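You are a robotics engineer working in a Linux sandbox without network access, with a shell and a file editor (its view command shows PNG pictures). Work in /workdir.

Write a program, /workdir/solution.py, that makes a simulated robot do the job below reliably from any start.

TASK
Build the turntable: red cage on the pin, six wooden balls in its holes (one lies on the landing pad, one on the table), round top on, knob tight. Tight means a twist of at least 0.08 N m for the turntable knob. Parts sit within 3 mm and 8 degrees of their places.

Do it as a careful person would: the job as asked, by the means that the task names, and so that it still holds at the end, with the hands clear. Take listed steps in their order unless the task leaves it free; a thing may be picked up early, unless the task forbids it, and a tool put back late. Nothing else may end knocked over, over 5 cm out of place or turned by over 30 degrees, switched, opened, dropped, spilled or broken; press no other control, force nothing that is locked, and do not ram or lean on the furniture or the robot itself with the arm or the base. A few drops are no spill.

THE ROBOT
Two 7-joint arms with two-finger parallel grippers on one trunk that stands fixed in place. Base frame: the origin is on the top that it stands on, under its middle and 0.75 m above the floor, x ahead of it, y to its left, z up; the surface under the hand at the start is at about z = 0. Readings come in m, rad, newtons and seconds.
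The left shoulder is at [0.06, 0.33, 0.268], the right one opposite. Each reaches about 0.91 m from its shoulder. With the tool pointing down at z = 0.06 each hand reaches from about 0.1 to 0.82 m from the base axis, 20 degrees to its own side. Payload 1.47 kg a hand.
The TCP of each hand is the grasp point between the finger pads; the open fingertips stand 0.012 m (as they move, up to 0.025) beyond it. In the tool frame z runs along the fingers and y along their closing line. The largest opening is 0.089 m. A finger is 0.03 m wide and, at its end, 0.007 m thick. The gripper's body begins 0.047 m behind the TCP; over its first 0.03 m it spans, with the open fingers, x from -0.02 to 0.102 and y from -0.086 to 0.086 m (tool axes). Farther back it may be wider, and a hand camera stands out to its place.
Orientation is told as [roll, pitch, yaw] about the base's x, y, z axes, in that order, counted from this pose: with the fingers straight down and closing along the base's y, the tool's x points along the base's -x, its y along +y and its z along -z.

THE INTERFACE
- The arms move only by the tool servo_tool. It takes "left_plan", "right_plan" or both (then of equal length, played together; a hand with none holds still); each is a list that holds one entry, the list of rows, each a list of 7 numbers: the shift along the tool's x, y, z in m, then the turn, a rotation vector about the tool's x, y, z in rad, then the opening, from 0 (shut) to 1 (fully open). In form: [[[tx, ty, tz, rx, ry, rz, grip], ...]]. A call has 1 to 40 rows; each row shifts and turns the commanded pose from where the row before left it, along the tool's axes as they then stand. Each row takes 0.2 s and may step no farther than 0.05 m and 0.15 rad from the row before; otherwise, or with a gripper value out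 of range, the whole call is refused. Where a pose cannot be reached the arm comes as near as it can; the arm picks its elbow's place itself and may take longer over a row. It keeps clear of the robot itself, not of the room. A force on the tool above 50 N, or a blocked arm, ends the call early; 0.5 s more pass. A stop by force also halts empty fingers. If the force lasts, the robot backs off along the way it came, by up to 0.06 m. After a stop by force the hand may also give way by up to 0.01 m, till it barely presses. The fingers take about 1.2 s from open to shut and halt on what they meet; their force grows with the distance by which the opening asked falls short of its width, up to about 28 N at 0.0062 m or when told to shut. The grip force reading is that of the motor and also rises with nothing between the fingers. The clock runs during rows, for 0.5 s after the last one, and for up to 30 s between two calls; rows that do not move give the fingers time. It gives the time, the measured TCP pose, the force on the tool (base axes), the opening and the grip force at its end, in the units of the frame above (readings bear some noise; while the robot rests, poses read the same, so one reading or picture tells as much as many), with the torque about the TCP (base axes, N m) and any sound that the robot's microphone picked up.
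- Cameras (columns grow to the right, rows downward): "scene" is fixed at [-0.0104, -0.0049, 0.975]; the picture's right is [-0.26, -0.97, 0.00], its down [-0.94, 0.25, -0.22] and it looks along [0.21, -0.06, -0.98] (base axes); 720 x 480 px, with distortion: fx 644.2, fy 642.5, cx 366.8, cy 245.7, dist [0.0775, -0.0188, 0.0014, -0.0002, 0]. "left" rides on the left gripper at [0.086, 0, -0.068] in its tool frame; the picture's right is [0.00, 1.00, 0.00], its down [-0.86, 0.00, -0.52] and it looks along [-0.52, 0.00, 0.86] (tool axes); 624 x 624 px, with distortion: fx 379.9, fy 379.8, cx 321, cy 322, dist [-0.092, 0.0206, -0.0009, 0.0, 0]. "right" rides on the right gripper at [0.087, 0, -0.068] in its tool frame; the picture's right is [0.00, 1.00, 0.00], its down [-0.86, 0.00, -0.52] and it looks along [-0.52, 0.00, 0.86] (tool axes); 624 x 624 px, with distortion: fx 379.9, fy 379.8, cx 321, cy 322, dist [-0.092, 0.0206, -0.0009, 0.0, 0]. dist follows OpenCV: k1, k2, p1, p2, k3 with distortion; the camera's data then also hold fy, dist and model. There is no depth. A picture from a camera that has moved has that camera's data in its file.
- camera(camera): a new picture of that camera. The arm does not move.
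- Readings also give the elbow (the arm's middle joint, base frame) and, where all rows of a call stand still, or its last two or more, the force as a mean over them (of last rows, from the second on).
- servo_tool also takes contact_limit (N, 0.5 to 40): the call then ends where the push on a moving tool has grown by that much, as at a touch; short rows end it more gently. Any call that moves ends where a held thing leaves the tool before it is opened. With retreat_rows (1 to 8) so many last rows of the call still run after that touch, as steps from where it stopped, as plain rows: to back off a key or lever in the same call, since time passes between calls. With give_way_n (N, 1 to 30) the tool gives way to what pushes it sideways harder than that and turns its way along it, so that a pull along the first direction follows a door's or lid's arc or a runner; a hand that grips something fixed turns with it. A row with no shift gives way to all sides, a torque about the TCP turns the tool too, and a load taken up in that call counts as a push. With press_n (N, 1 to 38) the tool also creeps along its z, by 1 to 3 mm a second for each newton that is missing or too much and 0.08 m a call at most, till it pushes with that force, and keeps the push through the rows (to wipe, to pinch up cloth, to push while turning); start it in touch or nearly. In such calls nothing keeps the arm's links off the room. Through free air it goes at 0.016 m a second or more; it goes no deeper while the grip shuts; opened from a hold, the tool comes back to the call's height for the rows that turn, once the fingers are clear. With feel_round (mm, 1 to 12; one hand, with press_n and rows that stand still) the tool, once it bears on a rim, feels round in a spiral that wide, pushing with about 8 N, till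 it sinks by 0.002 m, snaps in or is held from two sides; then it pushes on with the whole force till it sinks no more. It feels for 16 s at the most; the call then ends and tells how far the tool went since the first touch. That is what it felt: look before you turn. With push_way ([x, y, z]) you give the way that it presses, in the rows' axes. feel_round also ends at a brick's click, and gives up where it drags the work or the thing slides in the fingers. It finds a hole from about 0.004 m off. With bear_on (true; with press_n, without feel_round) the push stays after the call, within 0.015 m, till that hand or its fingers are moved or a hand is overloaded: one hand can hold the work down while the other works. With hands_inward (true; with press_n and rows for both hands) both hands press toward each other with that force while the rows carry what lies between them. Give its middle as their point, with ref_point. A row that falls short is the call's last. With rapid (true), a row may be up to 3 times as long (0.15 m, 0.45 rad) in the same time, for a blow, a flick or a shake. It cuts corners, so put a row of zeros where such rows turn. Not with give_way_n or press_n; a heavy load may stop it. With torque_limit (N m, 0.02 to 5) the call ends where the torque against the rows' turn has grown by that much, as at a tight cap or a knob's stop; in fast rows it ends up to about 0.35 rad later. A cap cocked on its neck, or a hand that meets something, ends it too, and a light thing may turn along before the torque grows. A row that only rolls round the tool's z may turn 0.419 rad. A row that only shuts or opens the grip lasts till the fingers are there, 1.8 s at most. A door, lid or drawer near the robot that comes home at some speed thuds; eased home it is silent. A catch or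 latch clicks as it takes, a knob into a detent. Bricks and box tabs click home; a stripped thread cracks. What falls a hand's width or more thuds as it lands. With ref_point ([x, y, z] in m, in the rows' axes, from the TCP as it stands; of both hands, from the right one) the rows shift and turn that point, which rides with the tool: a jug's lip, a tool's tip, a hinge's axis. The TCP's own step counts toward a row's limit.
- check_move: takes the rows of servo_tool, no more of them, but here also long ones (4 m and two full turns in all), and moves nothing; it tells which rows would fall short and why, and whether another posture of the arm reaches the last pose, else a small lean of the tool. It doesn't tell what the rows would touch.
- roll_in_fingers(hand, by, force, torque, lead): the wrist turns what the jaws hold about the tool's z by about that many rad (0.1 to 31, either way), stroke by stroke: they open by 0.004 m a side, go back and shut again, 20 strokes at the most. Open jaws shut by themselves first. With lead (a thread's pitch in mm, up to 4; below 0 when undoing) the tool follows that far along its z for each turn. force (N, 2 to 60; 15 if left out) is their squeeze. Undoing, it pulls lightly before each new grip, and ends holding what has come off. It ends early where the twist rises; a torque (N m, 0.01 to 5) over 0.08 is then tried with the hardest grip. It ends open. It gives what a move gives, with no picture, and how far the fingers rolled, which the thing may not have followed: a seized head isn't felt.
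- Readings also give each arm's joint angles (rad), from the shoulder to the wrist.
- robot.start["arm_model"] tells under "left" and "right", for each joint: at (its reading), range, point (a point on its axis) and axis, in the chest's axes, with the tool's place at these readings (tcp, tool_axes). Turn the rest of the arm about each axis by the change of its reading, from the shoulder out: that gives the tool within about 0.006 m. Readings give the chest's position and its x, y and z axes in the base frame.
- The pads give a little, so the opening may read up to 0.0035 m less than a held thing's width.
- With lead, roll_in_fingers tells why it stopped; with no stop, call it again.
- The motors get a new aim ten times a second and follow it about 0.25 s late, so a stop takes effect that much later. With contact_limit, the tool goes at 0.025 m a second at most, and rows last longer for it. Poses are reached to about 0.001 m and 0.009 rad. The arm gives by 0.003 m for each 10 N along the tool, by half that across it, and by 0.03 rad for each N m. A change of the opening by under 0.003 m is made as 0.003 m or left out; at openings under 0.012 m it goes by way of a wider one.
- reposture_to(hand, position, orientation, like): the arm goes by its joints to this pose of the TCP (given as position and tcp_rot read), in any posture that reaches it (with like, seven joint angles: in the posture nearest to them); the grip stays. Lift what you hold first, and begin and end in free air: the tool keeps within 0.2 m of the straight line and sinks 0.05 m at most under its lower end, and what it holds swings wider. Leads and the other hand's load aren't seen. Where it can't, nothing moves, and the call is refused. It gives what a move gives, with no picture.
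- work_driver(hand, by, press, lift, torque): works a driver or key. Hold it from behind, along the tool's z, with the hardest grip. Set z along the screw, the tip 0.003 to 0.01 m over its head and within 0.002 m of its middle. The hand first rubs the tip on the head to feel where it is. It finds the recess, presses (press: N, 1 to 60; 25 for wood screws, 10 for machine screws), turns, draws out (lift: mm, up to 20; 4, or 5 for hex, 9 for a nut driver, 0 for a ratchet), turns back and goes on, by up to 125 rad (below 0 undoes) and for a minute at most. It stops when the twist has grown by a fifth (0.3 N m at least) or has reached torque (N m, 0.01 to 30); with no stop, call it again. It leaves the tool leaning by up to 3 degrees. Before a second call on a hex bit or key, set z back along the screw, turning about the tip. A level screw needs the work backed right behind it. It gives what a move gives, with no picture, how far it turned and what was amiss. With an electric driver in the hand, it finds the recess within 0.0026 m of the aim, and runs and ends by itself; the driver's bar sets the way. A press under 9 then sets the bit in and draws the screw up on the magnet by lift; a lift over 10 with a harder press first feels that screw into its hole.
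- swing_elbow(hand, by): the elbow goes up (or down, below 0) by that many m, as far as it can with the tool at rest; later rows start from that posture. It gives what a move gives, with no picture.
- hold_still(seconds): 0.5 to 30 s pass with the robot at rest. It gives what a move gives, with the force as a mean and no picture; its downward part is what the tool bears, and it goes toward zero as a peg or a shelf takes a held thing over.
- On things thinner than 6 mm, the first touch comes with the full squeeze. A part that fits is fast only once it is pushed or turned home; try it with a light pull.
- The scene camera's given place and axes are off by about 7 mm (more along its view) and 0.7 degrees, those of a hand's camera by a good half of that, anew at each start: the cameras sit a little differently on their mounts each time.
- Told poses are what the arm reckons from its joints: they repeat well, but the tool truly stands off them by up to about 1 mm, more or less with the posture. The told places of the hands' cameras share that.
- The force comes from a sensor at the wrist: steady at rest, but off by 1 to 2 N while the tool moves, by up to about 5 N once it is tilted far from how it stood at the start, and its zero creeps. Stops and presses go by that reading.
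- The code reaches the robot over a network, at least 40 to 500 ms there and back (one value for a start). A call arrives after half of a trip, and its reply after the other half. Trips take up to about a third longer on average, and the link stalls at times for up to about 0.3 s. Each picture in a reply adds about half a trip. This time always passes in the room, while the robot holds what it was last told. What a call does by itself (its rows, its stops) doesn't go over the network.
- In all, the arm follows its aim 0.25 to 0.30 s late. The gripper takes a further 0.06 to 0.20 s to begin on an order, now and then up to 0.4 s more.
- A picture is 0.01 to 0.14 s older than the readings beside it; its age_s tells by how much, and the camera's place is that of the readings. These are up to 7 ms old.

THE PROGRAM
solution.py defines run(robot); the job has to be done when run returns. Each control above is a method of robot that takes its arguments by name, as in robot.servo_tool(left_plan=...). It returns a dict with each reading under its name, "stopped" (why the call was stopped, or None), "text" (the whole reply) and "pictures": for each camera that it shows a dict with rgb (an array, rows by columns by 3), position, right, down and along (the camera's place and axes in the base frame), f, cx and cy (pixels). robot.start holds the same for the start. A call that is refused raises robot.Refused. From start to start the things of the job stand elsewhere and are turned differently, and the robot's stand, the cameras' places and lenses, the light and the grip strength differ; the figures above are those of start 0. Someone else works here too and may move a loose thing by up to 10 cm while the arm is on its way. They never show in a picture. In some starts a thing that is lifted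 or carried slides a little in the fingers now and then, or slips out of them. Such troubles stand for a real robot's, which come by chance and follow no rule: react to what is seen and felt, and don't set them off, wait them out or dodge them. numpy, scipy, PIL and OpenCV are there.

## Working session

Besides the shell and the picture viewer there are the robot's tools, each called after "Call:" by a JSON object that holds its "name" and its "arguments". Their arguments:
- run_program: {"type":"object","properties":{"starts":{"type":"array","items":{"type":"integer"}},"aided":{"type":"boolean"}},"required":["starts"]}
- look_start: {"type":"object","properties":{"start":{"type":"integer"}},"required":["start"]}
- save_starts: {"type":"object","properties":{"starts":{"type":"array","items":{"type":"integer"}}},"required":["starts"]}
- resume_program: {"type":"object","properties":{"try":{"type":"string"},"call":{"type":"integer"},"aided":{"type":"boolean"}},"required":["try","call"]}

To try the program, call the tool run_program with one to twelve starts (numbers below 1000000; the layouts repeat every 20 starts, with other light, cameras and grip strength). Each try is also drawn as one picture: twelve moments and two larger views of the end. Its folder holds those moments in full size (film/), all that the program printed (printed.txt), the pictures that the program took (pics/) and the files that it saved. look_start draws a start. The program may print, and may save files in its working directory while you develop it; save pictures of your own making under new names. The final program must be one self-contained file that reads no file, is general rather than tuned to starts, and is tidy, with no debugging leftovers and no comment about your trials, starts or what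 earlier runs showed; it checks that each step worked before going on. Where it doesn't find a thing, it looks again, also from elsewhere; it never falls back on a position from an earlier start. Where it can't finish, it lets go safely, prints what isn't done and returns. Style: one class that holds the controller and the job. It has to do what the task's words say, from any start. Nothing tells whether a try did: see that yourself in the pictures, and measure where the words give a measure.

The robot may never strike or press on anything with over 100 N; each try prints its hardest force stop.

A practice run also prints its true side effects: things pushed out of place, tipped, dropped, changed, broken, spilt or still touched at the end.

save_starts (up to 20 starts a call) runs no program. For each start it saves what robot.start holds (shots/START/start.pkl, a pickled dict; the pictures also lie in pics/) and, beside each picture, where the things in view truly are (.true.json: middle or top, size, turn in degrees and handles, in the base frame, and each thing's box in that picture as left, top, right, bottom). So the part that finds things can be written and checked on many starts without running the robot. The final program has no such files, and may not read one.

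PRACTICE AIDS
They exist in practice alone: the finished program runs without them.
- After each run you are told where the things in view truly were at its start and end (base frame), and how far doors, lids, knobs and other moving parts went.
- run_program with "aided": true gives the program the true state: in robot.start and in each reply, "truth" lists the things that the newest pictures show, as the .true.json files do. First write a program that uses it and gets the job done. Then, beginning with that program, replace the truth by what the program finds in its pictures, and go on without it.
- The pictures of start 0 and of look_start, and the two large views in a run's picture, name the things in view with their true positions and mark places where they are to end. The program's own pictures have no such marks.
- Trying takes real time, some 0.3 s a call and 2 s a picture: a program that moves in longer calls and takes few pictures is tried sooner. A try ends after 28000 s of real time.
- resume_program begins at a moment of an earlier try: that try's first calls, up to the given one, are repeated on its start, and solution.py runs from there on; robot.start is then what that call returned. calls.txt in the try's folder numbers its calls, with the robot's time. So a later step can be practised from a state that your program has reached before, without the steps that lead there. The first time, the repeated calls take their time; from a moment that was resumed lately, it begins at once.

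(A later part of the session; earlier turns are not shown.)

```bash
cd /workdir && wc main.py dev.py && cat main.py
```

```text
  867  5004 41544 main.py
   60   269  4208 dev.py
  927  5273 45752 total
"""Builds the turntable: cage on the pin, six balls in its holes, round top on, knob tight.

Every part is found by fitting its round outlines to the edges in the hand cameras' pictures.
A part's state is [x, y, z, slope of its axis along x, slope along y, turn about its axis].
A tool pose is (position, matrix whose columns are the tool's axes). Units: m, rad, N.
"""
from contextlib import suppress
from types import SimpleNamespace

import cv2
import numpy as np
from scipy.ndimage import map_coordinates
from scipy.optimize import least_squares
from scipy.spatial.transform import Rotation

UP = np.array([0.0, 0.0, 1.0])

# The robot. BODY outlines the underside of a gripper and its camera in the tool frame.
SHOULDERS = {"left": np.array([0.06, 0.33, 0.268]), "right": np.array([0.06, -0.33, 0.268])}
PARKS = {"left": np.array([0.3, 0.24, 0.3]), "right": np.array([0.27, -0.55, 0.33])}
SIDES = {"left": 1, "right": -1}
OTHER = {"left": "right", "right": "left"}
POSTS = np.array([[0.06, 0.33], [0.0, 0.0], [0.06, -0.33]])
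CAMERA = np.array([0.086, 0.0, -0.068])
BODY = np.array([(x, y, -0.047) for x in (-0.025, 0.025) for y in (-0.07, -0.035, 0, 0.035, 0.07)]
                + [(x, y, -0.047) for x in (0.05, 0.078, 0.104) for y in (-0.02, 0.02)])
WIDEST = 0.089

# How it works: distances of the camera, places round the stand to search, and grasping.
FAR, NEAR = 0.38, 0.32
LOOKOUTS = np.array([(0.07, 0.2, 0), (0.07, -0.12, 0), (-0.14, 0.2, 0), (0.27, 0.2, 0),
                     (-0.14, -0.12, 0), (0.27, -0.12, 0), (-0.04, 0.45, 0), (0.03, -0.42, 0)])
CALIBRATION_VIEWS = ((0.3, 0.0, 0.7), (0.2, -0.25, 0.7), (0.22, 0.25, 1.8), (0.21, 0.0, 2.9))
CLEAR = 0.35
YAWS = np.radians(np.arange(-180, 180, 10))
TRAVEL_HEIGHT, CLEAR_HEIGHT = 0.125, 0.27
SLACK = 0.014
TRIES = 5
FIRM_TWIST = 0.2

# The parts. A disc's origin is the middle of its upper face, a ball's or the knob's its centre.
BALL_RADIUS = 0.0095
HOLE_CIRCLE = 0.035
PIN_TIP = 0.049

# Per part: its width in the grip, how far below its origin the fingertips go and its foot lies,
# the origin's height over the stand when it is in place, and the hand that usually fetches it.
PARTS = {
    "cage": SimpleNamespace(width=0.028, depth=-0.002, foot=0.009, seat=0.009, hand="left"),
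    "ball": SimpleNamespace(width=0.019, depth=0.005, foot=0.0095, seat=0.0095, hand="left"),
    "top": SimpleNamespace(width=0.036, depth=-0.002, foot=0.006, seat=0.025, hand="right"),
    "knob": SimpleNamespace(width=0.028, depth=0.004, foot=0.008, seat=0.0455, hand="left"),
}

# Colour steps from the inside of an outline to its outside; the best row counts.
WOOD = np.array([[0.8, 0.5, -0.3], [-0.3, 0.3, 0.9]])
RED = np.array([[0.7, -0.9, 0.0]])
LIGHT = np.array([[0.6, 0.6, 0.6]])
ANY = np.vstack([LIGHT, WOOD, RED, -LIGHT, -WOOD, -RED])

# Outlines: (radius, height over the origin, side, colour step, number of the cage's hole).
# Side 1 shows only on the half that faces the camera, -1 only on the far half, 0 all round.
OUTLINES = {
    "stand": [(0.056, 0.0, 0, WOOD, None), (0.0336, 0.0, 0, LIGHT, None),
              (0.0365, 0.0, 0, -LIGHT, None)],
    "stand rim": [(0.056, 0.0, 0, WOOD, None)],
    "cage": [(0.05, 0.0, -1, RED, None), (0.05, -0.0043, 1, RED, None)]
    + [(0.0101, height, side, -RED, hole)
       for hole in range(6) for height, side in ((0.0, 1), (-0.0043, -1))],
    "top": [(0.054, 0.0, 0, WOOD, None), (0.0055, 0.012, 0, -LIGHT, None)],
    "top rim": [(0.054, 0.0, 0, WOOD, None)],
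    "cage rim": [(0.05, 0.0, 0, RED, None)],
    "knob": [(0.013, 0.008, -1, -LIGHT, None), (0.013, -0.008, 1, -LIGHT, None)],
    "ball": [(BALL_RADIUS, 0.0, 0, ANY, None)],
}
DISCS = ("stand", "cage", "top")
FACE_RADII = {"stand": (0.025, 0.045), "cage": (0.01, 0.02), "top": (0.03, 0.043),
              "knob": (0.004, 0.009), "ball": (0.0025, 0.005)}
USUAL_HEIGHT = {"stand": 0.0385, "cage": 0.013, "top": 0.014, "knob": 0.012, "ball": 0.016}


def unit(vector):
    return vector / np.maximum(np.linalg.norm(vector, axis=-1, keepdims=True), 1e-12)


def heading(angle):
    return np.stack([np.cos(angle), np.sin(angle), np.zeros_like(angle)], axis=-1)


def gap(a, b):
    """Distance between two places, seen from above."""
    return np.linalg.norm(np.asarray(a)[..., :2] - np.asarray(b)[..., :2], axis=-1)


def upright(point):
    """The state of a part that stands level at this point."""
    return np.r_[point[:3], 0.0, 0.0, 0.0]


def axis_of(state):
    return unit(np.concatenate([state[..., 3:5], np.ones_like(state[..., :1])], axis=-1))


def make_view(picture, mount):
    """A picture with its camera; mount is the camera's shift and turn from its told place."""
    left, _, right = np.linalg.svd(np.array([picture[k] for k in ("right", "down", "along")]).T)
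    return SimpleNamespace(
        rgb=cv2.GaussianBlur(np.asarray(picture["rgb"], np.float32), (0, 0), 0.8),
        told_place=np.array(picture["position"], float), told_axes=left @ right, mount=mount,
        focal=np.array([picture["f"], picture.get("fy", picture["f"])]),
        centre=np.array([picture["cx"], picture["cy"]]),
        dist=np.array(picture.get("dist", np.zeros(5)), float), grain={})


def eye(view):
    return view.told_place + view.told_axes @ view.mount[:3]


def project(view, points):
    """The pixels of points in the base frame; those far out of view land outside the picture."""
    local = (points - eye(view)) @ view.told_axes @ Rotation.from_rotvec(view.mount[3:]).as_matrix()
    x, y = (np.clip(local[..., i] / np.maximum(local[..., 2], 1e-3), -1.3, 1.3) for i in (0, 1))
    k1, k2, p1, p2, k3 = view.dist
    r2 = x * x + y * y
    radial = 1 + r2 * (k1 + r2 * (k2 + r2 * k3))
    bent = [x * radial + 2 * p1 * x * y + p2 * (r2 + 2 * x * x),
            y * radial + 2 * p2 * x * y + p1 * (r2 + 2 * y * y)]
    return np.stack(bent, axis=-1) * view.focal + view.centre


def in_picture(view, pixels, margin=3):
    return np.all((pixels > margin) & (pixels < np.array(view.rgb.shape[1::-1]) - 1 - margin), -1)


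def sample(image, pixels):
    where = [pixels[..., 1], pixels[..., 0]]
    return np.stack([map_coordinates(image[..., i], where, order=1, mode="nearest")
                     for i in range(image.shape[2])], axis=-1)


def outline(view, kind, state, count=48):
    """Pixels [..., outline, point], outward normals and visibility of a part's outlines."""
    middle = state[..., None, :3]
    axis = unit(eye(view) - middle) if kind == "ball" else axis_of(state)[..., None, :]
    second = unit(np.cross(axis, [1.0, 0.0, 0.0]))
    first = np.cross(second, axis)
    angles = np.linspace(0, 2 * np.pi, count, endpoint=False)[:, None]
    outward = np.cos(angles) * first + np.sin(angles) * second
    circles, shown = [], []
    for radius, height, side, _, hole in OUTLINES[kind]:
        points = middle + height * axis + radius * outward
        if hole is not None:
            angle = state[..., None, 5:] + hole * np.pi / 3
            points = points + HOLE_CIRCLE * (np.cos(angle) * first + np.sin(angle) * second)
        circles.append(points)
        shown.append(side * np.sum(outward * (eye(view) - points), axis=-1) >= 0)
    pixels = project(view, np.stack(circles, axis=-3))
    along = unit(np.roll(pixels, -1, axis=-2) - np.roll(pixels, 1, axis=-2))
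    normals = np.stack([-along[..., 1], along[..., 0]], axis=-1)
    return pixels, normals, np.stack(shown, axis=-2)


def edge_grain(view, blur):
    """Per pixel the doubled direction of the colour edge: of length near 1 on any clear edge,
    and near 0 on smooth shading."""
    if blur not in view.grain:
        image = cv2.GaussianBlur(np.sqrt(view.rgb + 8), (0, 0), blur)
        dy, dx = np.gradient(image, axis=(0, 1))
        xx, yy, xy = (dx * dx).sum(-1), (dy * dy).sum(-1), (dx * dy).sum(-1)
        energy = xx + yy + 1e-9
        weight = 1 / (energy + 0.015 / blur)
        if blur < 1:
            weight *= np.clip(2 - 2 * cv2.GaussianBlur(energy, (0, 0), 2) / energy, 0, 1)
        view.grain[blur] = np.dstack([xx - yy, 2 * xy]) * weight[..., None]
    return view.grain[blur]


def outline_score(view, kind, states, blur):
    """For each state, how well edges run along its outlines: up to 1."""
    scores = []
    for batch in np.array_split(states, len(states) // 2000 + 1):
        pixels, normals, shown = outline(view, kind, batch, 24)
        grain = sample(edge_grain(view, blur), pixels)
        x, y = normals[..., 0], normals[..., 1]
        agree = (x * x - y * y) * grain[..., 0] + 2 * x * y * grain[..., 1]
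        scores.append((agree * shown * in_picture(view, pixels)).sum((1, 2)) / shown.sum((1, 2)))
    return np.concatenate(scores)


def find_edges(view, kind, state, reach):
    """The strongest fitting edge within reach pixels across each point of the outlines."""
    pixels, normals, shown = outline(view, kind, state)
    steps = np.arange(-reach - 1.5, reach + 1.6, 0.5)
    colours = sample(view.rgb, pixels[..., None, :] + normals[..., None, :] * steps[:, None])
    falls = colours[..., :-4, :] - colours[..., 4:, :]
    strength = np.stack([(fall @ line[3].T).max(-1) for fall, line in zip(falls, OUTLINES[kind])])
    best = strength[..., 1:-1].argmax(-1)[..., None] + 1
    before, peak, after = (np.take_along_axis(strength, best + i, -1)[..., 0] for i in (-1, 0, 1))
    bend = np.minimum(before - 2 * peak + after, -1e-6)
    offset = steps[best[..., 0] + 2] + np.clip(0.25 * (before - after) / bend, -0.5, 0.5)
    found = shown & in_picture(view, pixels) & (peak > np.maximum(3.0, np.maximum(before, after)))
    return SimpleNamespace(pixels=pixels + normals * offset[..., None], normals=normals,
                           shown=shown, found=found, offset=offset)


def misfit(views, kind, state, edges):
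    return np.concatenate([((outline(view, kind, state)[0] - e.pixels) * e.normals).sum(-1)[e.found]
                           for view, e in zip(views, edges)])


def support(view, kind, state):
    """The share of a part's visible outlines that lies on edges of the right colours."""
    edges = find_edges(view, kind, state, 3)
    slack = max(1.2, 0.0006 * view.focal[0] / np.linalg.norm(eye(view) - state[:3]))
    return (edges.found & (abs(edges.offset) < slack)).sum() / edges.shown.sum()


def fit(views, kind, guess, spread, reaches, mount_spread=np.zeros(6)):
    """The state near guess that suits the edges. With mount_spread it also adjusts the mount."""
    mount = views[0].mount
    start, spread = np.r_[guess, mount], np.r_[spread, mount_spread]
    free = np.diag(spread)[spread > 0]

    def state_at(change):
        values = start + change @ free
        mount[:] = values[6:]
        return values[:6]

    change = np.zeros(len(free))
    for reach in reaches:
        edges = [find_edges(view, kind, state_at(change), reach) for view in views]
        change = least_squares(lambda c: np.r_[misfit(views, kind, state_at(c), edges), 0.3 * c],
                               change, loss="cauchy", f_scale=0.2 * reach, max_nfev=15).x
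    return state_at(change)


def varied(state, *ways):
    """All states made by adding to state one row of each list of changes."""
    states = state[None]
    for changes in ways:
        states = (states[:, None] + changes[None]).reshape(-1, 6)
    return states


def shifts(direction, reach, step):
    """Changes of a state along a direction, which may leave out the state's last entries."""
    count = int(round(reach / step))
    return np.arange(-count, count + 1)[:, None] * step * np.pad(direction, (0, 6 - len(direction)))


def has_colour(kind, colours):
    red, green, blue = np.moveaxis(colours + 1.0, -1, 0)
    if kind == "cage":
        return (green < 0.52 * red) & (blue > 0.55 * green)
    if kind == "knob":
        return (red < 110) & (green > 0.72 * red) & (green < 1.2 * red) & (blue > 0.55 * red)
    pale = (red > 50) & (green > 0.68 * red) & (green < 1.03 * red) & (blue > 0.38 * red)
    return pale & ((blue < 0.86 * red) | (red > 240))


def ring_pixels(view, states, radii):
    """The pixels on level rings round each state."""
    ring = (np.array(radii)[:, None, None] * heading(np.arange(8) * np.pi / 4)).reshape(-1, 3)
    return project(view, states[..., None, :3] + ring)


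def likeness(view, kind, states):
    """For each state, how much the picture looks like such a part there: up to 1."""
    fits = in_picture(view, project(view, states[:, :3]))
    face = sample(view.rgb, ring_pixels(view, states[fits], FACE_RADII[kind]))
    coloured = has_colour(kind, face).mean(-1) > 0.6
    if kind == "knob":
        around = sample(view.rgb, ring_pixels(view, states[fits], [0.022]))
        coloured &= np.median(around.sum(-1), axis=-1) > 1.15 * np.median(face.sum(-1), axis=-1)
    fits[fits] = coloured
    scores = np.zeros(len(states))
    if kind in DISCS:
        scores[fits] = outline_score(view, kind + " rim", states[fits], 3.0)
    else:
        marks = sample(edge_grain(view, 0.7), ring_pixels(view, states[fits], FACE_RADII[kind]))
        scores[fits] = (outline_score(view, kind, states[fits], 0.7)
                        - np.linalg.norm(marks, axis=-1).mean(-1))
    return scores


def candidates(view, kind, around, reach):
    """The states at which a part of this kind seems to lie near a point, best first."""
    step = (4.0 if kind in DISCS else 1.5) * (eye(view)[2] - around[2]) / view.focal[0]
    states = varied(upright(around), shifts([1, 0], reach, step), shifts([0, 1], reach, step))
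    scores, found = likeness(view, kind, states), []
    while len(found) < 25 and scores.max() > 0.22:
        found.append(states[scores.argmax()])
        scores[gap(states, found[-1]) < 1.5 * OUTLINES[kind][0][0]] = 0
    return found


def best_of(views, kind, states, blur=0.7):
    return states[sum(outline_score(view, kind, states, blur) for view in views).argmax()]


def measure(views, kind, guess, leeway, most_tilt=0.4):
    """The state of a part near guess; leeway lists (direction, how far off it may be that way)."""
    pixel = np.linalg.norm(guess[:3] - eye(views[0])) / views[0].focal[0]
    step = pixel * (4.0 if kind in DISCS else 1.2)
    ways = [shifts(direction, reach, step) for direction, reach in leeway]
    if kind not in DISCS:
        state = best_of(views, kind, varied(guess, *ways))
        return fit(views, kind, state, [0.003, 0.003, 0.003, 0, 0, 0], (2, 2))
    tilt = 0.0 if kind == "stand" else most_tilt
    ways += [shifts([0, 0, 0, 1], tilt, 0.1), shifts([0, 0, 0, 0, 1], tilt, 0.1)]
    state = best_of(views, kind + " rim", varied(guess, *ways), 3.0)
    state = fit(views, kind + " rim", state, [0.01, 0.01, 0.01, tilt, tilt, 0], (6, 3))
    if kind == "cage":
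        state = best_of(views, kind, varied(state, shifts([0, 0, 0, 0, 0, 1], 0.52, 0.03)), 1.5)
    return fit(views, kind, state, [0.01, 0.01, 0.01, tilt, tilt, 0.2 * (kind == "cage")], (4, 2))


def clarity_of(views, kind, state):
< truncated lines 323-566 >
...ead = np.repeat([0.004, 0.007], 3)
        state = fit(views, "stand rim", upright(guess), [0.01, 0.01, 0, 0, 0, 0], (24, 12, 5), spread)
        state = fit(views, "stand", state, [0.01, 0.01, 0.001, 0, 0, 0], (3, 2), spread)
        if min(support(view, "stand", state) for view in views) < 0.6:
            self.mount[hand][:] = 0
            return False
        self.stand[hand] = state[:3]
        return True

    def find_stand(self):
        """Finds the stand with its pin, and calibrates both hand cameras on it."""
        for offset in LOOKOUTS:
            target = np.r_[0.2, -0.4, USUAL_HEIGHT["stand"]] + offset
            for seen in self.spot("right" if target[1] < 0 else "left", "stand", target, FAR, 0.3):
                guess = np.r_[seen.state[:2], target[2]]
                if self.calibrate("right", guess) and self.calibrate("left", self.stand["right"]):
                    return
        raise RuntimeError("the stand was not found")

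    def seated(self, kind):
        """The sighting of this part if it sits level at its height on the pin, else None.
        Follows the stand if that has been shifted."""
        seat = self.stand["left"] + UP * PARTS[kind].seat
        for seen in self.spot("left", kind, seat, 0.2, 0.12, -0.3, bearing("left", seat) + 0.7):
            state, view = seen.state, seen.views[0]
            if seen.clarity < CLEAR or abs(state[2] - seat[2]) > 0.0025 or np.hypot(*state[3:5]) > 0.07:
                continue
            stand = state[:3] - UP * PARTS[kind].seat
            if shows_floor(sample(view.rgb, ring_pixels(view, stand, [0.053]))).mean() < 0.3:
                beyond_play = max(gap(state, seat) - 0.0005, 0) * unit((state[:3] - seat) * [1, 1, 0])
                self.stand = {hand: place + beyond_play for hand, place in self.stand.items()}
                return seen
        return None

    def is_loose(self, kind, state):
        """Whether a part lies about, and not in its place on the stand."""
        stand = self.stand["left"]
        in_place = gap(state, stand) < 0.04 and state[2] < stand[2] + PARTS[kind].seat + 0.006
        return state[2] > 0.002 and not (kind == "ball" and in_place)

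    def sightings(self, kind):
        """Close sightings of loose parts of a kind: first where some were seen, then all round."""
        leads = self.leads[kind]
        usual = PARTS[kind].hand
        offsets = sorted(LOOKOUTS, key=lambda offset: gap(offset, [0.07, 0.2 * SIDES[usual]]))
        lookouts = [np.r_[self.stand[usual][:2] - nudge, USUAL_HEIGHT[kind]] + offset
                    for nudge in (0.0, 0.06) for offset in offsets]
        while leads or lookouts:
            target = leads[0] if leads else lookouts[0]
            hand = usual if gap(target, SHOULDERS[usual]) < 0.66 else OTHER[usual]
            if not leads:
                found = self.spot(hand, kind, lookouts.pop(0), FAR, 0.3)
                leads += [seen.state for seen in found if self.is_loose(kind, seen.state)]
                continue
            found = [seen for seen in self.spot(hand, kind, leads.pop(0), NEAR, 0.12)
                     if seen.clarity > CLEAR and self.is_loose(kind, seen.state)]
            if found:
                seen = min(found, key=lambda seen: gap(seen.state, target))
                leads[:] = [lead for lead in leads if gap(lead, seen.state) > 0.015]
                if gap(seen.state, target) < 0.03:
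                    yield hand, seen
                else:
                    leads.insert(0, seen.state)

    # Handling

    def holds(self, hand, kind):
        return -0.0045 < self.reading(hand, "width") - PARTS[kind].width < 0.002

    def plan_grasp(self, hand, kind, seen, failed_yaws):
        """The best option to grasp a sighted part, or None."""
        stand, options = self.stand[hand], []
        axis = axis_of(seen.state) if np.hypot(*seen.state[3:5]) > 0.025 else UP
        for lean in [0.0] if kind == "knob" else np.arange(0, 0.5, 0.07):
            hold = hold_point(kind, lean)
            if kind != "ball" and not self.pin_poses(hand, kind, hold, lean):
                continue
            for yaw in YAWS:
                axes = orient(yaw, lean, axis)
                pose = seen.state[:3] - axes @ hold, axes
                body = pose[0] + BODY @ axes.T
                on_pin = np.any((gap(body, stand) < 0.025) & (body[:, 2] < stand[2] + PIN_TIP + 0.005))
                cost = (2 * lean + 0.3 * abs(yaw) + 3 * on_pin
                        + sum(np.cos(yaw - failed) ** 2 for failed in failed_yaws)
                        + clutter(seen.views, pose, seen.state, PARTS[kind].width + SLACK))
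                options.append(option(cost, *pose, lean=lean))
        return self.choose(hand, options)

    def grasp(self, hand, kind, seen, plan):
        """Checks from close by that the part is still there, and takes it. Tells whether it did."""
        (position, axes), lean = plan.pose, plan.lean
        opening = self.opening[hand] = PARTS[kind].width + SLACK
        self.move(hand, *plan.route[:-2], (np.r_[position[:2], CLEAR_HEIGHT - 0.02], axes))
        if not self.move(hand, (position + 0.04 * axis_of(seen.state), axes), step=0.005, contact_limit=4):
            view = self.snap(hand)
            state = fit([view, *seen.views], kind, seen.state, [0.003] * 3 + [0] * 3, (3, 2))
            if support(view, kind, state) > 0.25:
                hold = hold_point(kind, lean)
                goal = state[:3] - axes @ hold
                if self.move(hand, (goal, axes), step=0.004, contact_limit=4):
                    self.shift(hand, 0.0015 * UP)
                if self.aim[hand][0][2] < goal[2] + 0.004:
                    self.grip(hand, 0.0)
                    if self.holds(hand, kind):
                        self.held = SimpleNamespace(hand=hand, kind=kind, lean=lean, point=hold)
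                        return True
                    self.grip(hand, opening)
        self.shift(hand, UP * (CLEAR_HEIGHT - self.aim[hand][0][2]))
        return False

    def fetch(self, kind):
        """Finds a loose part of this kind and grasps it."""
        failed_yaws = []
        for hand, seen in self.sightings(kind):
            plan = self.plan_grasp(hand, kind, seen, failed_yaws)
            if plan is None:
                hand = OTHER[hand]
                plan = self.plan_grasp(hand, kind, seen, failed_yaws)
            if plan is not None:
                if self.grasp(hand, kind, seen, plan):
                    return
                failed_yaws.append(yaw_of(hand, plan.pose))
                if len(failed_yaws) < TRIES:
                    self.leads[kind].insert(0, seen.state)
        raise RuntimeError(f"no loose {kind} could be found and grasped")

    def sweep(self, hand):
        """The longest run of yaws, clockwise, that the hand can take at the pin."""
        centre = self.stand[hand] + 0.07 * UP
        yaws = bearing(hand, centre) + np.arange(5.2, 0.8, -0.125)
        blocked = [i for i, yaw in enumerate(yaws) if not within_reach(hand, (centre, orient(yaw)))]
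        return max(np.split(yaws, blocked), key=len)[1:]

    def pin_poses(self, hand, kind, point, lean):
        """The options (cost, pose) for holding a part over the pin and lowering it to its seat."""
        stand, part, options = self.stand[hand], PARTS[kind], []
        best_yaw = self.sweep(hand)[0] if kind == "knob" else 0.0
        for yaw in YAWS:
            axes = orient(yaw, lean)
            if within_reach(hand, (stand + UP * part.seat - axes @ point, axes)):
                hover = stand + UP * (PIN_TIP + part.foot + 0.012)
                options.append(option(0.3 * abs(wrapped(yaw - best_yaw)), hover - axes @ point, axes))
        return options

    def carry(self, options):
        """Takes the held part to the best of the options and sees how it sits in the fingers.
        Gives that option, or None if the part was lost on the way."""
        held = self.held
        choice = self.choose(held.hand, options)
        if choice is None:
            raise RuntimeError(f"the {held.kind} can't be brought to the stand")
        self.move(held.hand, *choice.route, step=0.025)
        if self.reply["stopped"]:
            self.grip(held.hand, 0.0)
        if not self.holds(held.hand, held.kind):
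            self.held = None
            return None
        position, axes = self.pose(held.hand)
        view = self.snap(held.hand)
        guess = upright(position + axes @ held.point)
        sight = unit(guess[:3] - eye(view))
        state = measure([view], held.kind, guess, [
            (np.cross(sight, axes[:, 1]), 0.01), (axes[:, 1], 0.001),
            (sight, 0.001 if held.kind == "ball" else 0.007)], most_tilt=0.3)
        if support(view, held.kind, state) < 0.45:
            state = guess
        held.point, held.axis = axes.T @ (state[:3] - position), axes.T @ axis_of(state)
        return choice

    def holding_at(self, place):
        """The pose near the present one that holds the part level at this place."""
        axes = self.aim[self.held.hand][1]
        axes = turned(np.cross(axes @ self.held.axis, UP)) @ axes
        return place - axes @ self.held.point, axes

    def release(self):
        hand = self.held.hand
        self.grip(hand, PARTS[self.held.kind].width + 0.006)
        self.held = None
        self.shift(hand, 0.06 * UP)

    def lower_on_pin(self, height):
        """Brings the held part down the pin to about this height over the stand, feeling for the
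        hole where it catches. Tells whether it got there."""
        held = self.held
        hand, stand = held.hand, self.stand[held.hand]
        for _ in range(3):
            if not self.carry(self.pin_poses(hand, held.kind, held.point, held.lean)):
                return False
            self.move(hand, self.holding_at(stand + UP * (PIN_TIP + PARTS[held.kind].foot + 0.006)))
            low = self.holding_at(stand + UP * height)[0][2]
            for _ in range(3):
                self.shift(hand, UP * (low - 0.002 - self.aim[hand][0][2]), step=0.002, contact_limit=4)
                if self.pose(hand)[0][2] < low + 0.003:
                    return True
                self.move(hand, self.aim[hand], rest=4, press_n=5, feel_round=4,
                          push_way=(-self.aim[hand][1][2]).tolist())
        raise RuntimeError(f"the {held.kind} does not go on the pin")

    # The job

    def mount_disc(self, kind):
        for _ in range(TRIES):
            self.fetch(kind)
            if self.lower_on_pin(PARTS[kind].seat):
                self.release()
            if self.seated(kind):
                return
        raise RuntimeError(f"the {kind} does not sit on the pin")

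    def drop_in(self, holes):
        """Sets the held ball into one of these holes, with the fingers along the ring of holes."""
        hand = self.held.hand
        options = []
        for angle in holes:
            hole = self.stand[hand] + HOLE_CIRCLE * heading(angle) + UP * (PARTS["ball"].seat + 0.0065)
            for swing in (0.0, -0.25, 0.25):
                for yaw in (angle + swing, angle + swing + np.pi):
                    axes = orient(yaw, self.held.lean)
                    options.append(option(0.3 * abs(wrapped(yaw)) + abs(swing),
                                          hole + 0.02 * UP - axes @ self.held.point, axes, hole=hole))
        choice = self.carry(options)
        if choice:
            position, axes = self.holding_at(choice.hole)
            position[2] = max(position[2], choice.pose[0][2] - 0.02)
            self.move(hand, (position + 0.01 * UP, axes), (position, axes), step=0.004, contact_limit=4)
            self.release()

    def load_balls(self):
        for _ in range(6 + 2 * TRIES):
            cage = self.seated("cage") or self.seated("cage")
            if not cage:
                raise RuntimeError("the cage is no longer seen on the pin")
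            holes = empty_holes(cage.views, cage.state)
            if len(holes) == 0:
                return
            self.fetch("ball")
            self.drop_in(holes)
        raise RuntimeError("the balls do not stay in the cage")

    def run_down(self):
        """Turns the held knob down its thread, stroke by stroke, and tells whether it got tight."""
        hand, point = self.held.hand, self.held.point
        yaws = self.sweep(hand)
        for _ in range(24):
            knob = np.r_[self.stand[hand][:2], self.aim[hand][0][2] - point[2]]
            stroke = [(knob - orient(yaw) @ point, orient(yaw)) for yaw in yaws]
            resists = self.move(hand, *stroke, press_n=3, torque_limit=0.1)
            knob[2], point = self.aim[hand][0][2] - point[2], hold_point("knob", 0.0)
            self.grip(hand, PARTS["knob"].width + SLACK)
            centre = knob + UP * point
            self.move(hand, (centre, self.aim[hand][1]), (centre, orient(yaws[0])))
            if resists and self.tighten(hand):
                return True
            self.grip(hand, PARTS["knob"].width - 0.004)
            if not self.holds(hand, "knob"):
                break
        return False

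    def tighten(self, hand):
        """Grips the knob hard and turns it on in small steps. Tells whether it bore a firm twist."""
        unloaded = self.reading(hand, "ft_torque")[2]
        self.grip(hand, 0.0)
        for _ in range(14):
            position, axes = self.aim[hand]
            self.move(hand, (position, turned(-0.025 * UP) @ axes))
            if self.reading(hand, "ft_torque")[2] - unloaded > FIRM_TWIST:
                return True
        return False

    def fasten_knob(self):
        for _ in range(TRIES):
            self.fetch("knob")
            if self.lower_on_pin(PIN_TIP + 0.003):
                tight = self.run_down()
                self.release()
                if tight and self.seated("knob"):
                    return
        raise RuntimeError("the knob does not get tight")

    def put_down(self):
        """Lowers whatever is held until it rests on something, and lets go."""
        if self.held:
            self.shift(self.held.hand, -UP * self.aim[self.held.hand][0][2], step=0.004, contact_limit=3)
            self.release()

    def build(self):
        steps = [("finding the stand", self.find_stand),
                 ("cage on the pin", lambda: self.mount_disc("cage")),
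                 ("six balls in the cage", self.load_balls),
                 ("top on", lambda: self.mount_disc("top")),
                 ("knob tight", self.fasten_knob)]
        try:
            while steps:
                steps[0][1]()
                steps.pop(0)
            print("The turntable is built.")
        except (RuntimeError, self.robot.Refused) as trouble:
            print(f"Not done: {', '.join(name for name, _ in steps)} ({trouble}).")
            self.put_down()
        for hand in SHOULDERS:
            self.park(hand)


def run(robot):
    TurntableBuilder(robot).build()
```

```bash
cd /workdir && cat dev.py sl.sh mk.sh ed.py lib.py mont.py; ls runs
```

```text
# ---------------- development wrapper ----------------
import pickle, builtins, time as _time, traceback, inspect as _inspect
_f = open("log.txt", "w")
def log(*a): builtins.print(*a, file=_f, flush=True)
np.set_printoptions(suppress=True, precision=4, linewidth=200)
_KN={'ball cage':'cage','wooden ball':'ball','round top':'top','turntable knob':'knob'}
def _chain(): return '<'.join(f.function for f in _inspect.stack(0)[2:12] if f.function not in('call','wrap','<lambda>','<listcomp>','build','run','move','shift') and f.filename==_inspect.stack(0)[0].filename)
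class Spy:
    def __init__(s, robot): s.r=robot; s.start=robot.start; s.Refused=robot.Refused; s.n=0; s.calls=0; s.truth=None; s.b=None; s.last=robot.start; s.known={}
    def __getattr__(s, name):
        def call(**kw):
            r=getattr(s.r,name)(**kw); s.calls+=1
            if name=='camera':
                c=kw['camera']; d={k:v for k,v in s.last.items() if k not in('pictures','arm_model')}
                pic=dict(r['pictures'][c]); pic['rgb']=cv2.imencode('.png',np.asarray(pic['rgb'],np.uint8))[1]
                d.update(pic=pic,cam=c,tag=_chain(),truth=r.get('truth'),mount=s.b.mount.get(c,np.zeros(6)).copy(),stand=dict(s.b.stand)); s.truth=r.get('truth')
                pickle.dump(d,open('p%03d.pkl'%s.n,'wb')); log('#%d'%s.calls,'pic',s.n,c,d['tag']); s.n+=1
                for t in s.truth or []:
                    if t['name'] in _KN:
                        k=s.known.setdefault(t['name'],[]); c=np.array(t['centre'])
                        if all(np.linalg.norm(c-q)>0.0025 for q in k): k.append(c); log('      TRUTH',t['name'],t['centre'],t['yaw'],t['tilt'])
            elif name=='check_move':
                if 'would fall short' in r['text']: log('#%d'%s.calls,'CHECKFAIL',_chain(),r['text'][:300].replace('\n',' | '))
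            else:
                s.last=r; h=kw.get('hand') or ('left' if 'left_plan' in kw else 'right')
                ex={k:v for k,v in r.items() if not k.startswith(('left_','right_','chest','left j','right j','stopped')) and k not in('text','truth','pictures','time')}
                log('#%d'%s.calls,'t=%.1f'%r['time'],h[0],r[h+'_position'],r[h+'_tcp_rot'],'F',r[h+'_wrist_force'],'Tz',r[h+'_ft_torque'][2],'w',r[h+'_width'],r[h+'_finger_force'],'j7',r[h+'_joint angles'][6],_chain().split('<')[:3],{k:v for k,v in kw.items() if 'plan' not in k and k!='push_way'} or '',('STOP '+r['stopped'][:130]) if r['stopped'] else '',ex or '')
            return r
        return call
def _err(spy,kind,state):
    c=[t for t in spy.truth or [] if _KN.get(t['name'])==kind]
    if not c: return ''
    t=min(c,key=lambda t:np.linalg.norm(t['centre']-state[:3]))
    return 'err %s tilt %s'%(np.round((state[:3]+0.003*(kind=='top')*axis_of(state)-t['centre'])*1000,1),t['tilt'])
def run(robot):
    global measure
    spy=Spy(robot); b=spy.b=TurntableBuilder(spy)
    def hook(name,after):
        f=getattr(b,name)
        def wrap(*a,**k):
            r=f(*a,**k); after(r,*a); return r
        setattr(b,name,wrap)
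    def spotted(r,hand,kind,target,distance,*a):
        log('   SPOT',kind,target[:3],distance,'pics',spy.n-2,spy.n-1)
        for s in r: log('     SEEN',kind,distance,s.state,'%.2f'%s.clarity,_err(spy,kind,s.state))
    hook('spot',spotted)
    hook('calibrate',lambda r,h,*a: log('   CAL',r,h,b.mount[h],b.stand.get(h)))
    hook('seated',lambda r,k: log('   SEATED',k,bool(r),b.stand['left'],empty_holes(r.views,r.state) if r and k=='cage' else ''))
    hook('plan_grasp',lambda r,h,k,*a: log('   PLAN',h,k,r and 'cost %.2f yaw %.2f lean %.2f'%(r.cost,yaw_of(h,r.pose),r.lean)))
    hook('grasp',lambda r,h,k,*a: log('   GRASP',k,r))
    def carried(r,*a):
        if not r: return log('   LOST')
        p,R=b.pose(b.held.hand); log('   HELD',b.held.kind,'slid',np.round((b.held.point-hold_point(b.held.kind,b.held.lean))*1000,1),np.round(np.degrees((R@b.held.axis)[:2]),1),_err(spy,b.held.kind,upright(p+R@b.held.point)))
    hook('carry',carried)
    t=_time.process_time()
    try: b.build()
    except Exception: log(traceback.format_exc()); print(traceback.format_exc()[-600:])
    log('END cpu',_time.process_time()-t,'pics',spy.n,'calls',spy.calls)
# short log
grep -v "'travel'\|'raise_elbow'\| pic \|'park'\|'release'" $1/log.txt | sed "s/'//g; s/ -\?0\.  */ /g; s/contact_limit/cl/; s/  */ /g; s/hand would fall short//; s/np.float64//" | cut -c1-${2:-170}
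cat main.py dev.py > solution.py && python3 -c "import ast;ast.parse(open('solution.py').read())"
def edit(*pairs,f='/workdir/main.py'):
    s=open(f).read()
    for a,b in zip(pairs[::2],pairs[1::2]):
        if isinstance(a,tuple):
            i=s.index(a[0]); j=s.index(a[1],i+1); s=s[:i]+b+s[j:]
        else:
            assert s.count(a)==1,(s.count(a),a); s=s.replace(a,b)
    open(f,'w').write(s)
from main import *
import pickle,glob,time,sys
np.set_printoptions(suppress=True,linewidth=200,precision=3)
KN={'ball cage':'cage','wooden ball':'ball','round top':'top','turntable knob':'knob'}
def load(d,i):
    p=pickle.load(open(f'{d}/p{i:03d}.pkl','rb'))
    if p['pic']['rgb'].ndim<3: p['pic']['rgb']=cv2.imdecode(p['pic']['rgb'],1)
    if 'mount' in p: p['view']=make_view(p['pic'],p['mount'])
    return p
def loadall(d): return [load(d,i) for i in range(len(glob.glob(d+'/p*.pkl')))]
from lib import *
ims=[]
for a in sys.argv[1:]:
    if not a.isdigit(): d=a; continue
    p=load(d,int(a)); im=p['pic']['rgb'][:,:,::-1].copy()
    if im.shape[0]!=624: im=cv2.resize(im,(624,624))
    cv2.putText(im,f"{a} {p['tag'][:50]}",(5,20),0,0.6,(0,255,0),2); ims.append(im)
c=len(ims) if len(ims)<4 else 2 if len(ims)==4 else 3
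while len(ims)%c: ims.append(ims[0]*0)
im=np.vstack([np.hstack(ims[i:i+c]) for i in range(0,len(ims),c)])
cv2.imwrite('my/m.png',cv2.resize(im,None,fx=0.75,fy=0.75,interpolation=cv2.INTER_AREA) if len(ims)>2 else im)
002_start1
003_start3
004_start3
005_start3
006_start3
007_start14
007_start15
007_start23
007_start4
007_start8
009_start3
010_start3
011_start19
012_start19
013_start19
014_start0
014_start17
014_start19
```

```bash
cd /workdir && sed -n 318,568p main.py
```

```text
def clarity_of(views, kind, state):
    """How clearly all the views show such a part at this state: up to 1."""
    likenesses = [likeness(view, kind, state[None])[0] for view in views]
    return min(np.mean(likenesses), np.mean([support(view, kind, state) for view in views]))


def shows_floor(colours):
    """Whether colours are those of the bare table or of the mat."""
    red, green, blue = np.moveaxis(colours + 1.0, -1, 0)
    return ((blue < 0.5 * green) & (green > 0.42 * red)) | (green + blue > 2.1 * red + 5)


def empty_holes(views, cage):
    """The angles of the holes whose red far wall shows, as no ball hides it."""
    angles = cage[5] + np.arange(6) * np.pi / 3
    holes = cage[:3] + HOLE_CIRCLE * heading(angles)
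    empty = np.zeros(6, bool)
    for view in views:
        away = np.arctan2(*(holes - eye(view)).T[1::-1])[:, None] + np.linspace(-0.4, 0.4, 5)
        walls = sample(view.rgb, project(view, holes[:, None] + 0.0097 * heading(away)))
        empty |= has_colour("cage", walls).mean(-1) > 0.5
    return angles[empty]


def wrapped(angle):
    return (angle + np.pi) % (2 * np.pi) - np.pi


def turned(rotation_vector):
    return Rotation.from_rotvec(rotation_vector).as_matrix()


def orient(yaw, lean=0.0, axis=UP):
    """Tool axes for fingers that point down an axis; a lean above 0 raises the camera."""
    closing = unit(np.cross(axis, heading(yaw)))
    return np.column_stack([np.cross(axis, closing), closing, -axis]) @ turned([0, lean, 0])


def bearing(hand, point):
    return np.arctan2(*(point - SHOULDERS[hand])[1::-1])


def yaw_of(hand, pose, swivel=np.pi):
    """The tool's yaw, counted so that it lies within half a turn of this swivel from the arm."""
    middle = bearing(hand, pose[0]) + swivel
    return middle + wrapped(np.arctan2(-pose[1][0, 1], pose[1][1, 1]) - middle)


def within_reach(hand, pose):
    """Whether the wrist can take this pose, with the gripper clear of the robot's posts."""
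    position, axes = pose
    flange = position - 0.247 * axes[:, 2] - SHOULDERS[hand]
    outward = unit(flange * [1, 1, 0])
    wrist = flange - 0.076 * unit(outward - axes[:, 2] * (outward @ axes[:, 2]))
    return (abs(yaw_of(hand, pose) - bearing(hand, position) - np.pi) < np.pi - 0.3
            and 0.15 < np.linalg.norm(wrist) < 0.63 and wrist @ outward > 0.06
            and gap((position + BODY @ axes.T)[:, None], POSTS).min() > 0.085)


def option(cost, position, axes, **details):
    return SimpleNamespace(cost=cost, pose=(position, axes), **details)


def hold_point(kind, lean):
    """Where a part's origin belongs in the tool frame, given how deep the fingers may reach."""
    part = PARTS[kind]
    fingertips = np.sqrt(0.055 ** 2 - (part.width / 2 - 0.009) ** 2) - 0.03
    aside = -0.02 * lean
    return np.array([aside, 0.0, fingertips - part.depth + (0.015 + aside) * np.tan(lean)])


def clutter(views, pose, state, opening):
    """How much the fingers and the gripper would overhang other things, above all dark ones."""
    fingers = [(x, side * (opening / 2 + y), 0.02)
               for x in (-0.016, 0, 0.016) for y in (0.003, 0.01) for side in (-1, 1)]
    points = pose[0] + np.vstack([fingers, BODY]) @ pose[1].T
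    points[:, 2] = state[2]
    colours = np.array([sample(view.rgb, project(view, points)) for view in views])
    taken = ~shows_floor(colours).any(0)
    dark = taken & (colours.max((0, 2)) < 70)
    return 3 * taken[:12].mean() + 0.5 * taken[12:].mean() + 4 * dark[12:].mean()


class TurntableBuilder:
    """Moves the two arms and builds the turntable with them."""

    def __init__(self, robot):
        self.robot = robot
        self.reply = robot.start
        self.aim = {hand: self.pose(hand) for hand in SHOULDERS}
        self.opening = dict.fromkeys(SHOULDERS, WIDEST)
        self.mount = {hand: np.zeros(6) for hand in SHOULDERS}
        self.parked = set()
        self.stand = {}
        self.leads = {kind: [] for kind in PARTS}
        self.held = None

    # Moving

    def reading(self, hand, name):
        return np.array(self.reply[f"{hand}_{name}"], float)

    def pose(self, hand):
        turn = Rotation.from_euler("xyz", self.reading(hand, "tcp_rot")).as_matrix()
        return self.reading(hand, "position"), turn @ orient(0.0)

    def rows(self, hand, poses, step, turn):
        """Rows through these poses that turn the wrist the way round that its joint allows."""
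        position, axes = self.aim[hand]
        yaw = yaw_of(hand, self.aim[hand], np.pi + SIDES[hand] * self.reading(hand, "joint angles")[6])
        tilt = Rotation.from_matrix(orient(yaw).T @ axes).as_rotvec()
        rows = []
        for goal in poses:
            goal_yaw = yaw_of(hand, goal)
            goal_tilt = Rotation.from_matrix(orient(goal_yaw).T @ goal[1]).as_rotvec()
            count = 1 + int(max(np.linalg.norm(goal[0] - position) / step,
                                (abs(goal_yaw - yaw) + np.linalg.norm(goal_tilt - tilt)) / turn))
            for share in np.arange(1, count + 1) / count:
                after = orient(yaw + share * (goal_yaw - yaw)) @ turned(tilt + share * (goal_tilt - tilt))
                rows.append(np.r_[axes.T @ (goal[0] - position) / count,
                                  Rotation.from_matrix(axes.T @ after).as_rotvec(),
                                  self.opening[hand] / WIDEST].tolist())
                axes = after
            position, yaw, tilt = goal[0], goal_yaw, goal_tilt
        return rows

    def move(self, hand, *poses, step=0.035, turn=0.13, rest=1, **limits):
        """Goes through the poses and tells whether a touch, a twist or a block ended that early."""
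        rows = self.rows(hand, poses, step, turn)
        rows += [[0.0] * 6 + rows[-1][6:]] * rest
        for first in range(0, len(rows), 40):
            self.reply = self.robot.servo_tool(**{f"{hand}_plan": [rows[first:first + 40]]}, **limits)
            if self.reply["stopped"]:
                break
        stopped = bool(self.reply["stopped"])
        (position, axes), (true_position, true_axes) = poses[-1], self.pose(hand)
        lag = true_position - position
        if gap(true_position, position) > 0.003 or "feel_round" in limits:
            position = true_position
        elif stopped or "press_n" in limits or abs(lag[2]) > 0.003:
            position = position + UP * lag
        self.aim[hand] = position, true_axes if abs(true_axes - axes).max() > 0.02 else axes
        return stopped

    def shift(self, hand, offset, **manner):
        position, axes = self.aim[hand]
        return self.move(hand, (position + offset, axes), **manner)

    def grip(self, hand, opening):
        self.opening[hand] = opening
        self.reply = self.robot.servo_tool(**{f"{hand}_plan": [[[0.0] * 6 + [opening / WIDEST]]]})

    def routes(self, hand, pose):
        """The ways to a pose: up, across above the work, and down. Near the other arm, a wide
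        turn is made where the camera has room for it."""
        start, end = ((np.r_[position[:2], max(position[2], TRAVEL_HEIGHT)], axes)
                      for position, axes in (self.aim[hand], pose))
        yield start, end, pose
        post, middle = SHOULDERS[OTHER[hand]], (start[0] + end[0]) / 2
        if abs(yaw_of(hand, start) - yaw_of(hand, end)) > 0.5:
            for room, height in ((0.215, middle[2]), (0.32, CLEAR_HEIGHT)):
                via = np.r_[post[:2] + unit((middle - post)[:2]) * max(room, gap(middle, post)), height]
                yield start, (via, start[1]), (via, end[1]), end, pose

    def raise_elbow(self, hand):
        """Undoes the sideways drift of the elbow, which would run the shoulder into its stop."""
        joints = self.reading(hand, "joint angles")
        if abs(joints[2]) > 0.4:
            position, axes = self.aim[hand]
            joints[[0, 2]] = -bearing(hand, position - 0.247 * axes[:, 2]), 0.0
            with suppress(self.robot.Refused):
                self.reply = self.robot.reposture_to(
                    hand=hand, position=position.tolist(), like=joints.tolist(),
                    orientation=Rotation.from_matrix(axes @ orient(0.0)).as_euler("xyz").tolist())

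    def park(self, hand):
        if hand not in self.parked:
            self.parked.add(hand)
            position, axes = self.aim[hand]
            self.move(hand, (np.r_[position[:2], max(position[2], CLEAR_HEIGHT)], axes),
                      (PARKS[hand], orient(bearing(hand, PARKS[hand]) + 0.5 * SIDES[hand])))

    def choose(self, hand, options):
        """The cheapest of the options that the arm can reach, with its route, or None."""
        self.park(OTHER[hand])
        yaw = yaw_of(hand, self.aim[hand])
        options = [choice for choice in options if within_reach(hand, choice.pose)]
        options.sort(key=lambda choice: choice.cost + 0.1 * abs(yaw_of(hand, choice.pose) - yaw))
        for choice in options[:3] + options[3:60:6]:
            for choice.route in self.routes(hand, choice.pose):
                rows = self.rows(hand, choice.route, 0.15, 0.5)
                if "would fall short" not in self.robot.check_move(**{f"{hand}_plan": [rows]})["text"]:
                    self.parked.discard(hand)
                    return choice
        return None

    # Looking

    def snap(self, hand):
        return make_view(self.robot.camera(camera=hand)["pictures"][hand], self.mount[hand])

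    def look(self, hand, target, distance, lean, yaw, aside=0.0):
        """A view of the target from about this distance, lean and yaw, or None if out of reach."""
        options = []
        for swing in YAWS:
            axes = orient(yaw + swing, lean)
            for farther in (1.0, 1.25, 1.5):
                sight = np.array([-0.3, aside, 0.954]) * distance * farther
                options.append(option(abs(swing) + 2 * farther, target - axes @ (CAMERA + sight), axes))
        choice = self.choose(hand, options)
        if choice is None:
            return None
        self.opening[hand] = WIDEST
        self.move(hand, *choice.route)
        self.raise_elbow(hand)
        return self.snap(hand)

    def spot(self, hand, kind, target, distance, reach, lean=0.22, yaw=0.0):
        """Looks twice at the target; gives the parts of this kind within reach of it, the
        clearest first."""
        target = target[:3]
        views = [self.look(hand, target, distance, lean, yaw, aside) for aside in (-0.17, 0.17)]
        if None in views:
            return []
        sightings = []
        for first, second in (views, views[::-1]):
            for guess in candidates(first, kind, target, reach):
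                if any(gap(guess, seen.state) < 0.01 for seen in sightings):
                    continue
                state = measure([first, second], kind, guess, [
                    (unit(guess[:3] - eye(first)), 0.03), ([1, 0], 0.008 * distance),
                    ([0, 1], 0.008 * distance)])
                clarity = clarity_of(views, kind, state)
                if clarity > 0.2 and all(gap(state, seen.state) > 0.01 for seen in sightings):
                    sightings.append(SimpleNamespace(state=state, clarity=clarity, views=views))
        return sorted(sightings, key=lambda seen: -seen.clarity)

    def calibrate(self, hand, guess):
        """Learns from four views of the bare stand how this hand's camera sits, and where the
        stand is for this hand. Tells whether that worked."""
        views = [self.look(hand, guess, distance, lean, bearing(hand, guess) + SIDES[hand] * swivel)
                 for distance, lean, swivel in CALIBRATION_VIEWS]
        if None in views:
            return False
        spread = np.repeat([0.004, 0.007], 3)
        state = fit(views, "stand rim", upright(guess), [0.01, 0.01, 0, 0, 0, 0], (24, 12, 5), spread)
        state = fit(views, "stand", state, [0.01, 0.01, 0.001, 0, 0, 0], (3, 2), spread)
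        if min(support(view, "stand", state) for view in views) < 0.6:
            self.mount[hand][:] = 0
            return False
        self.stand[hand] = state[:3]
```

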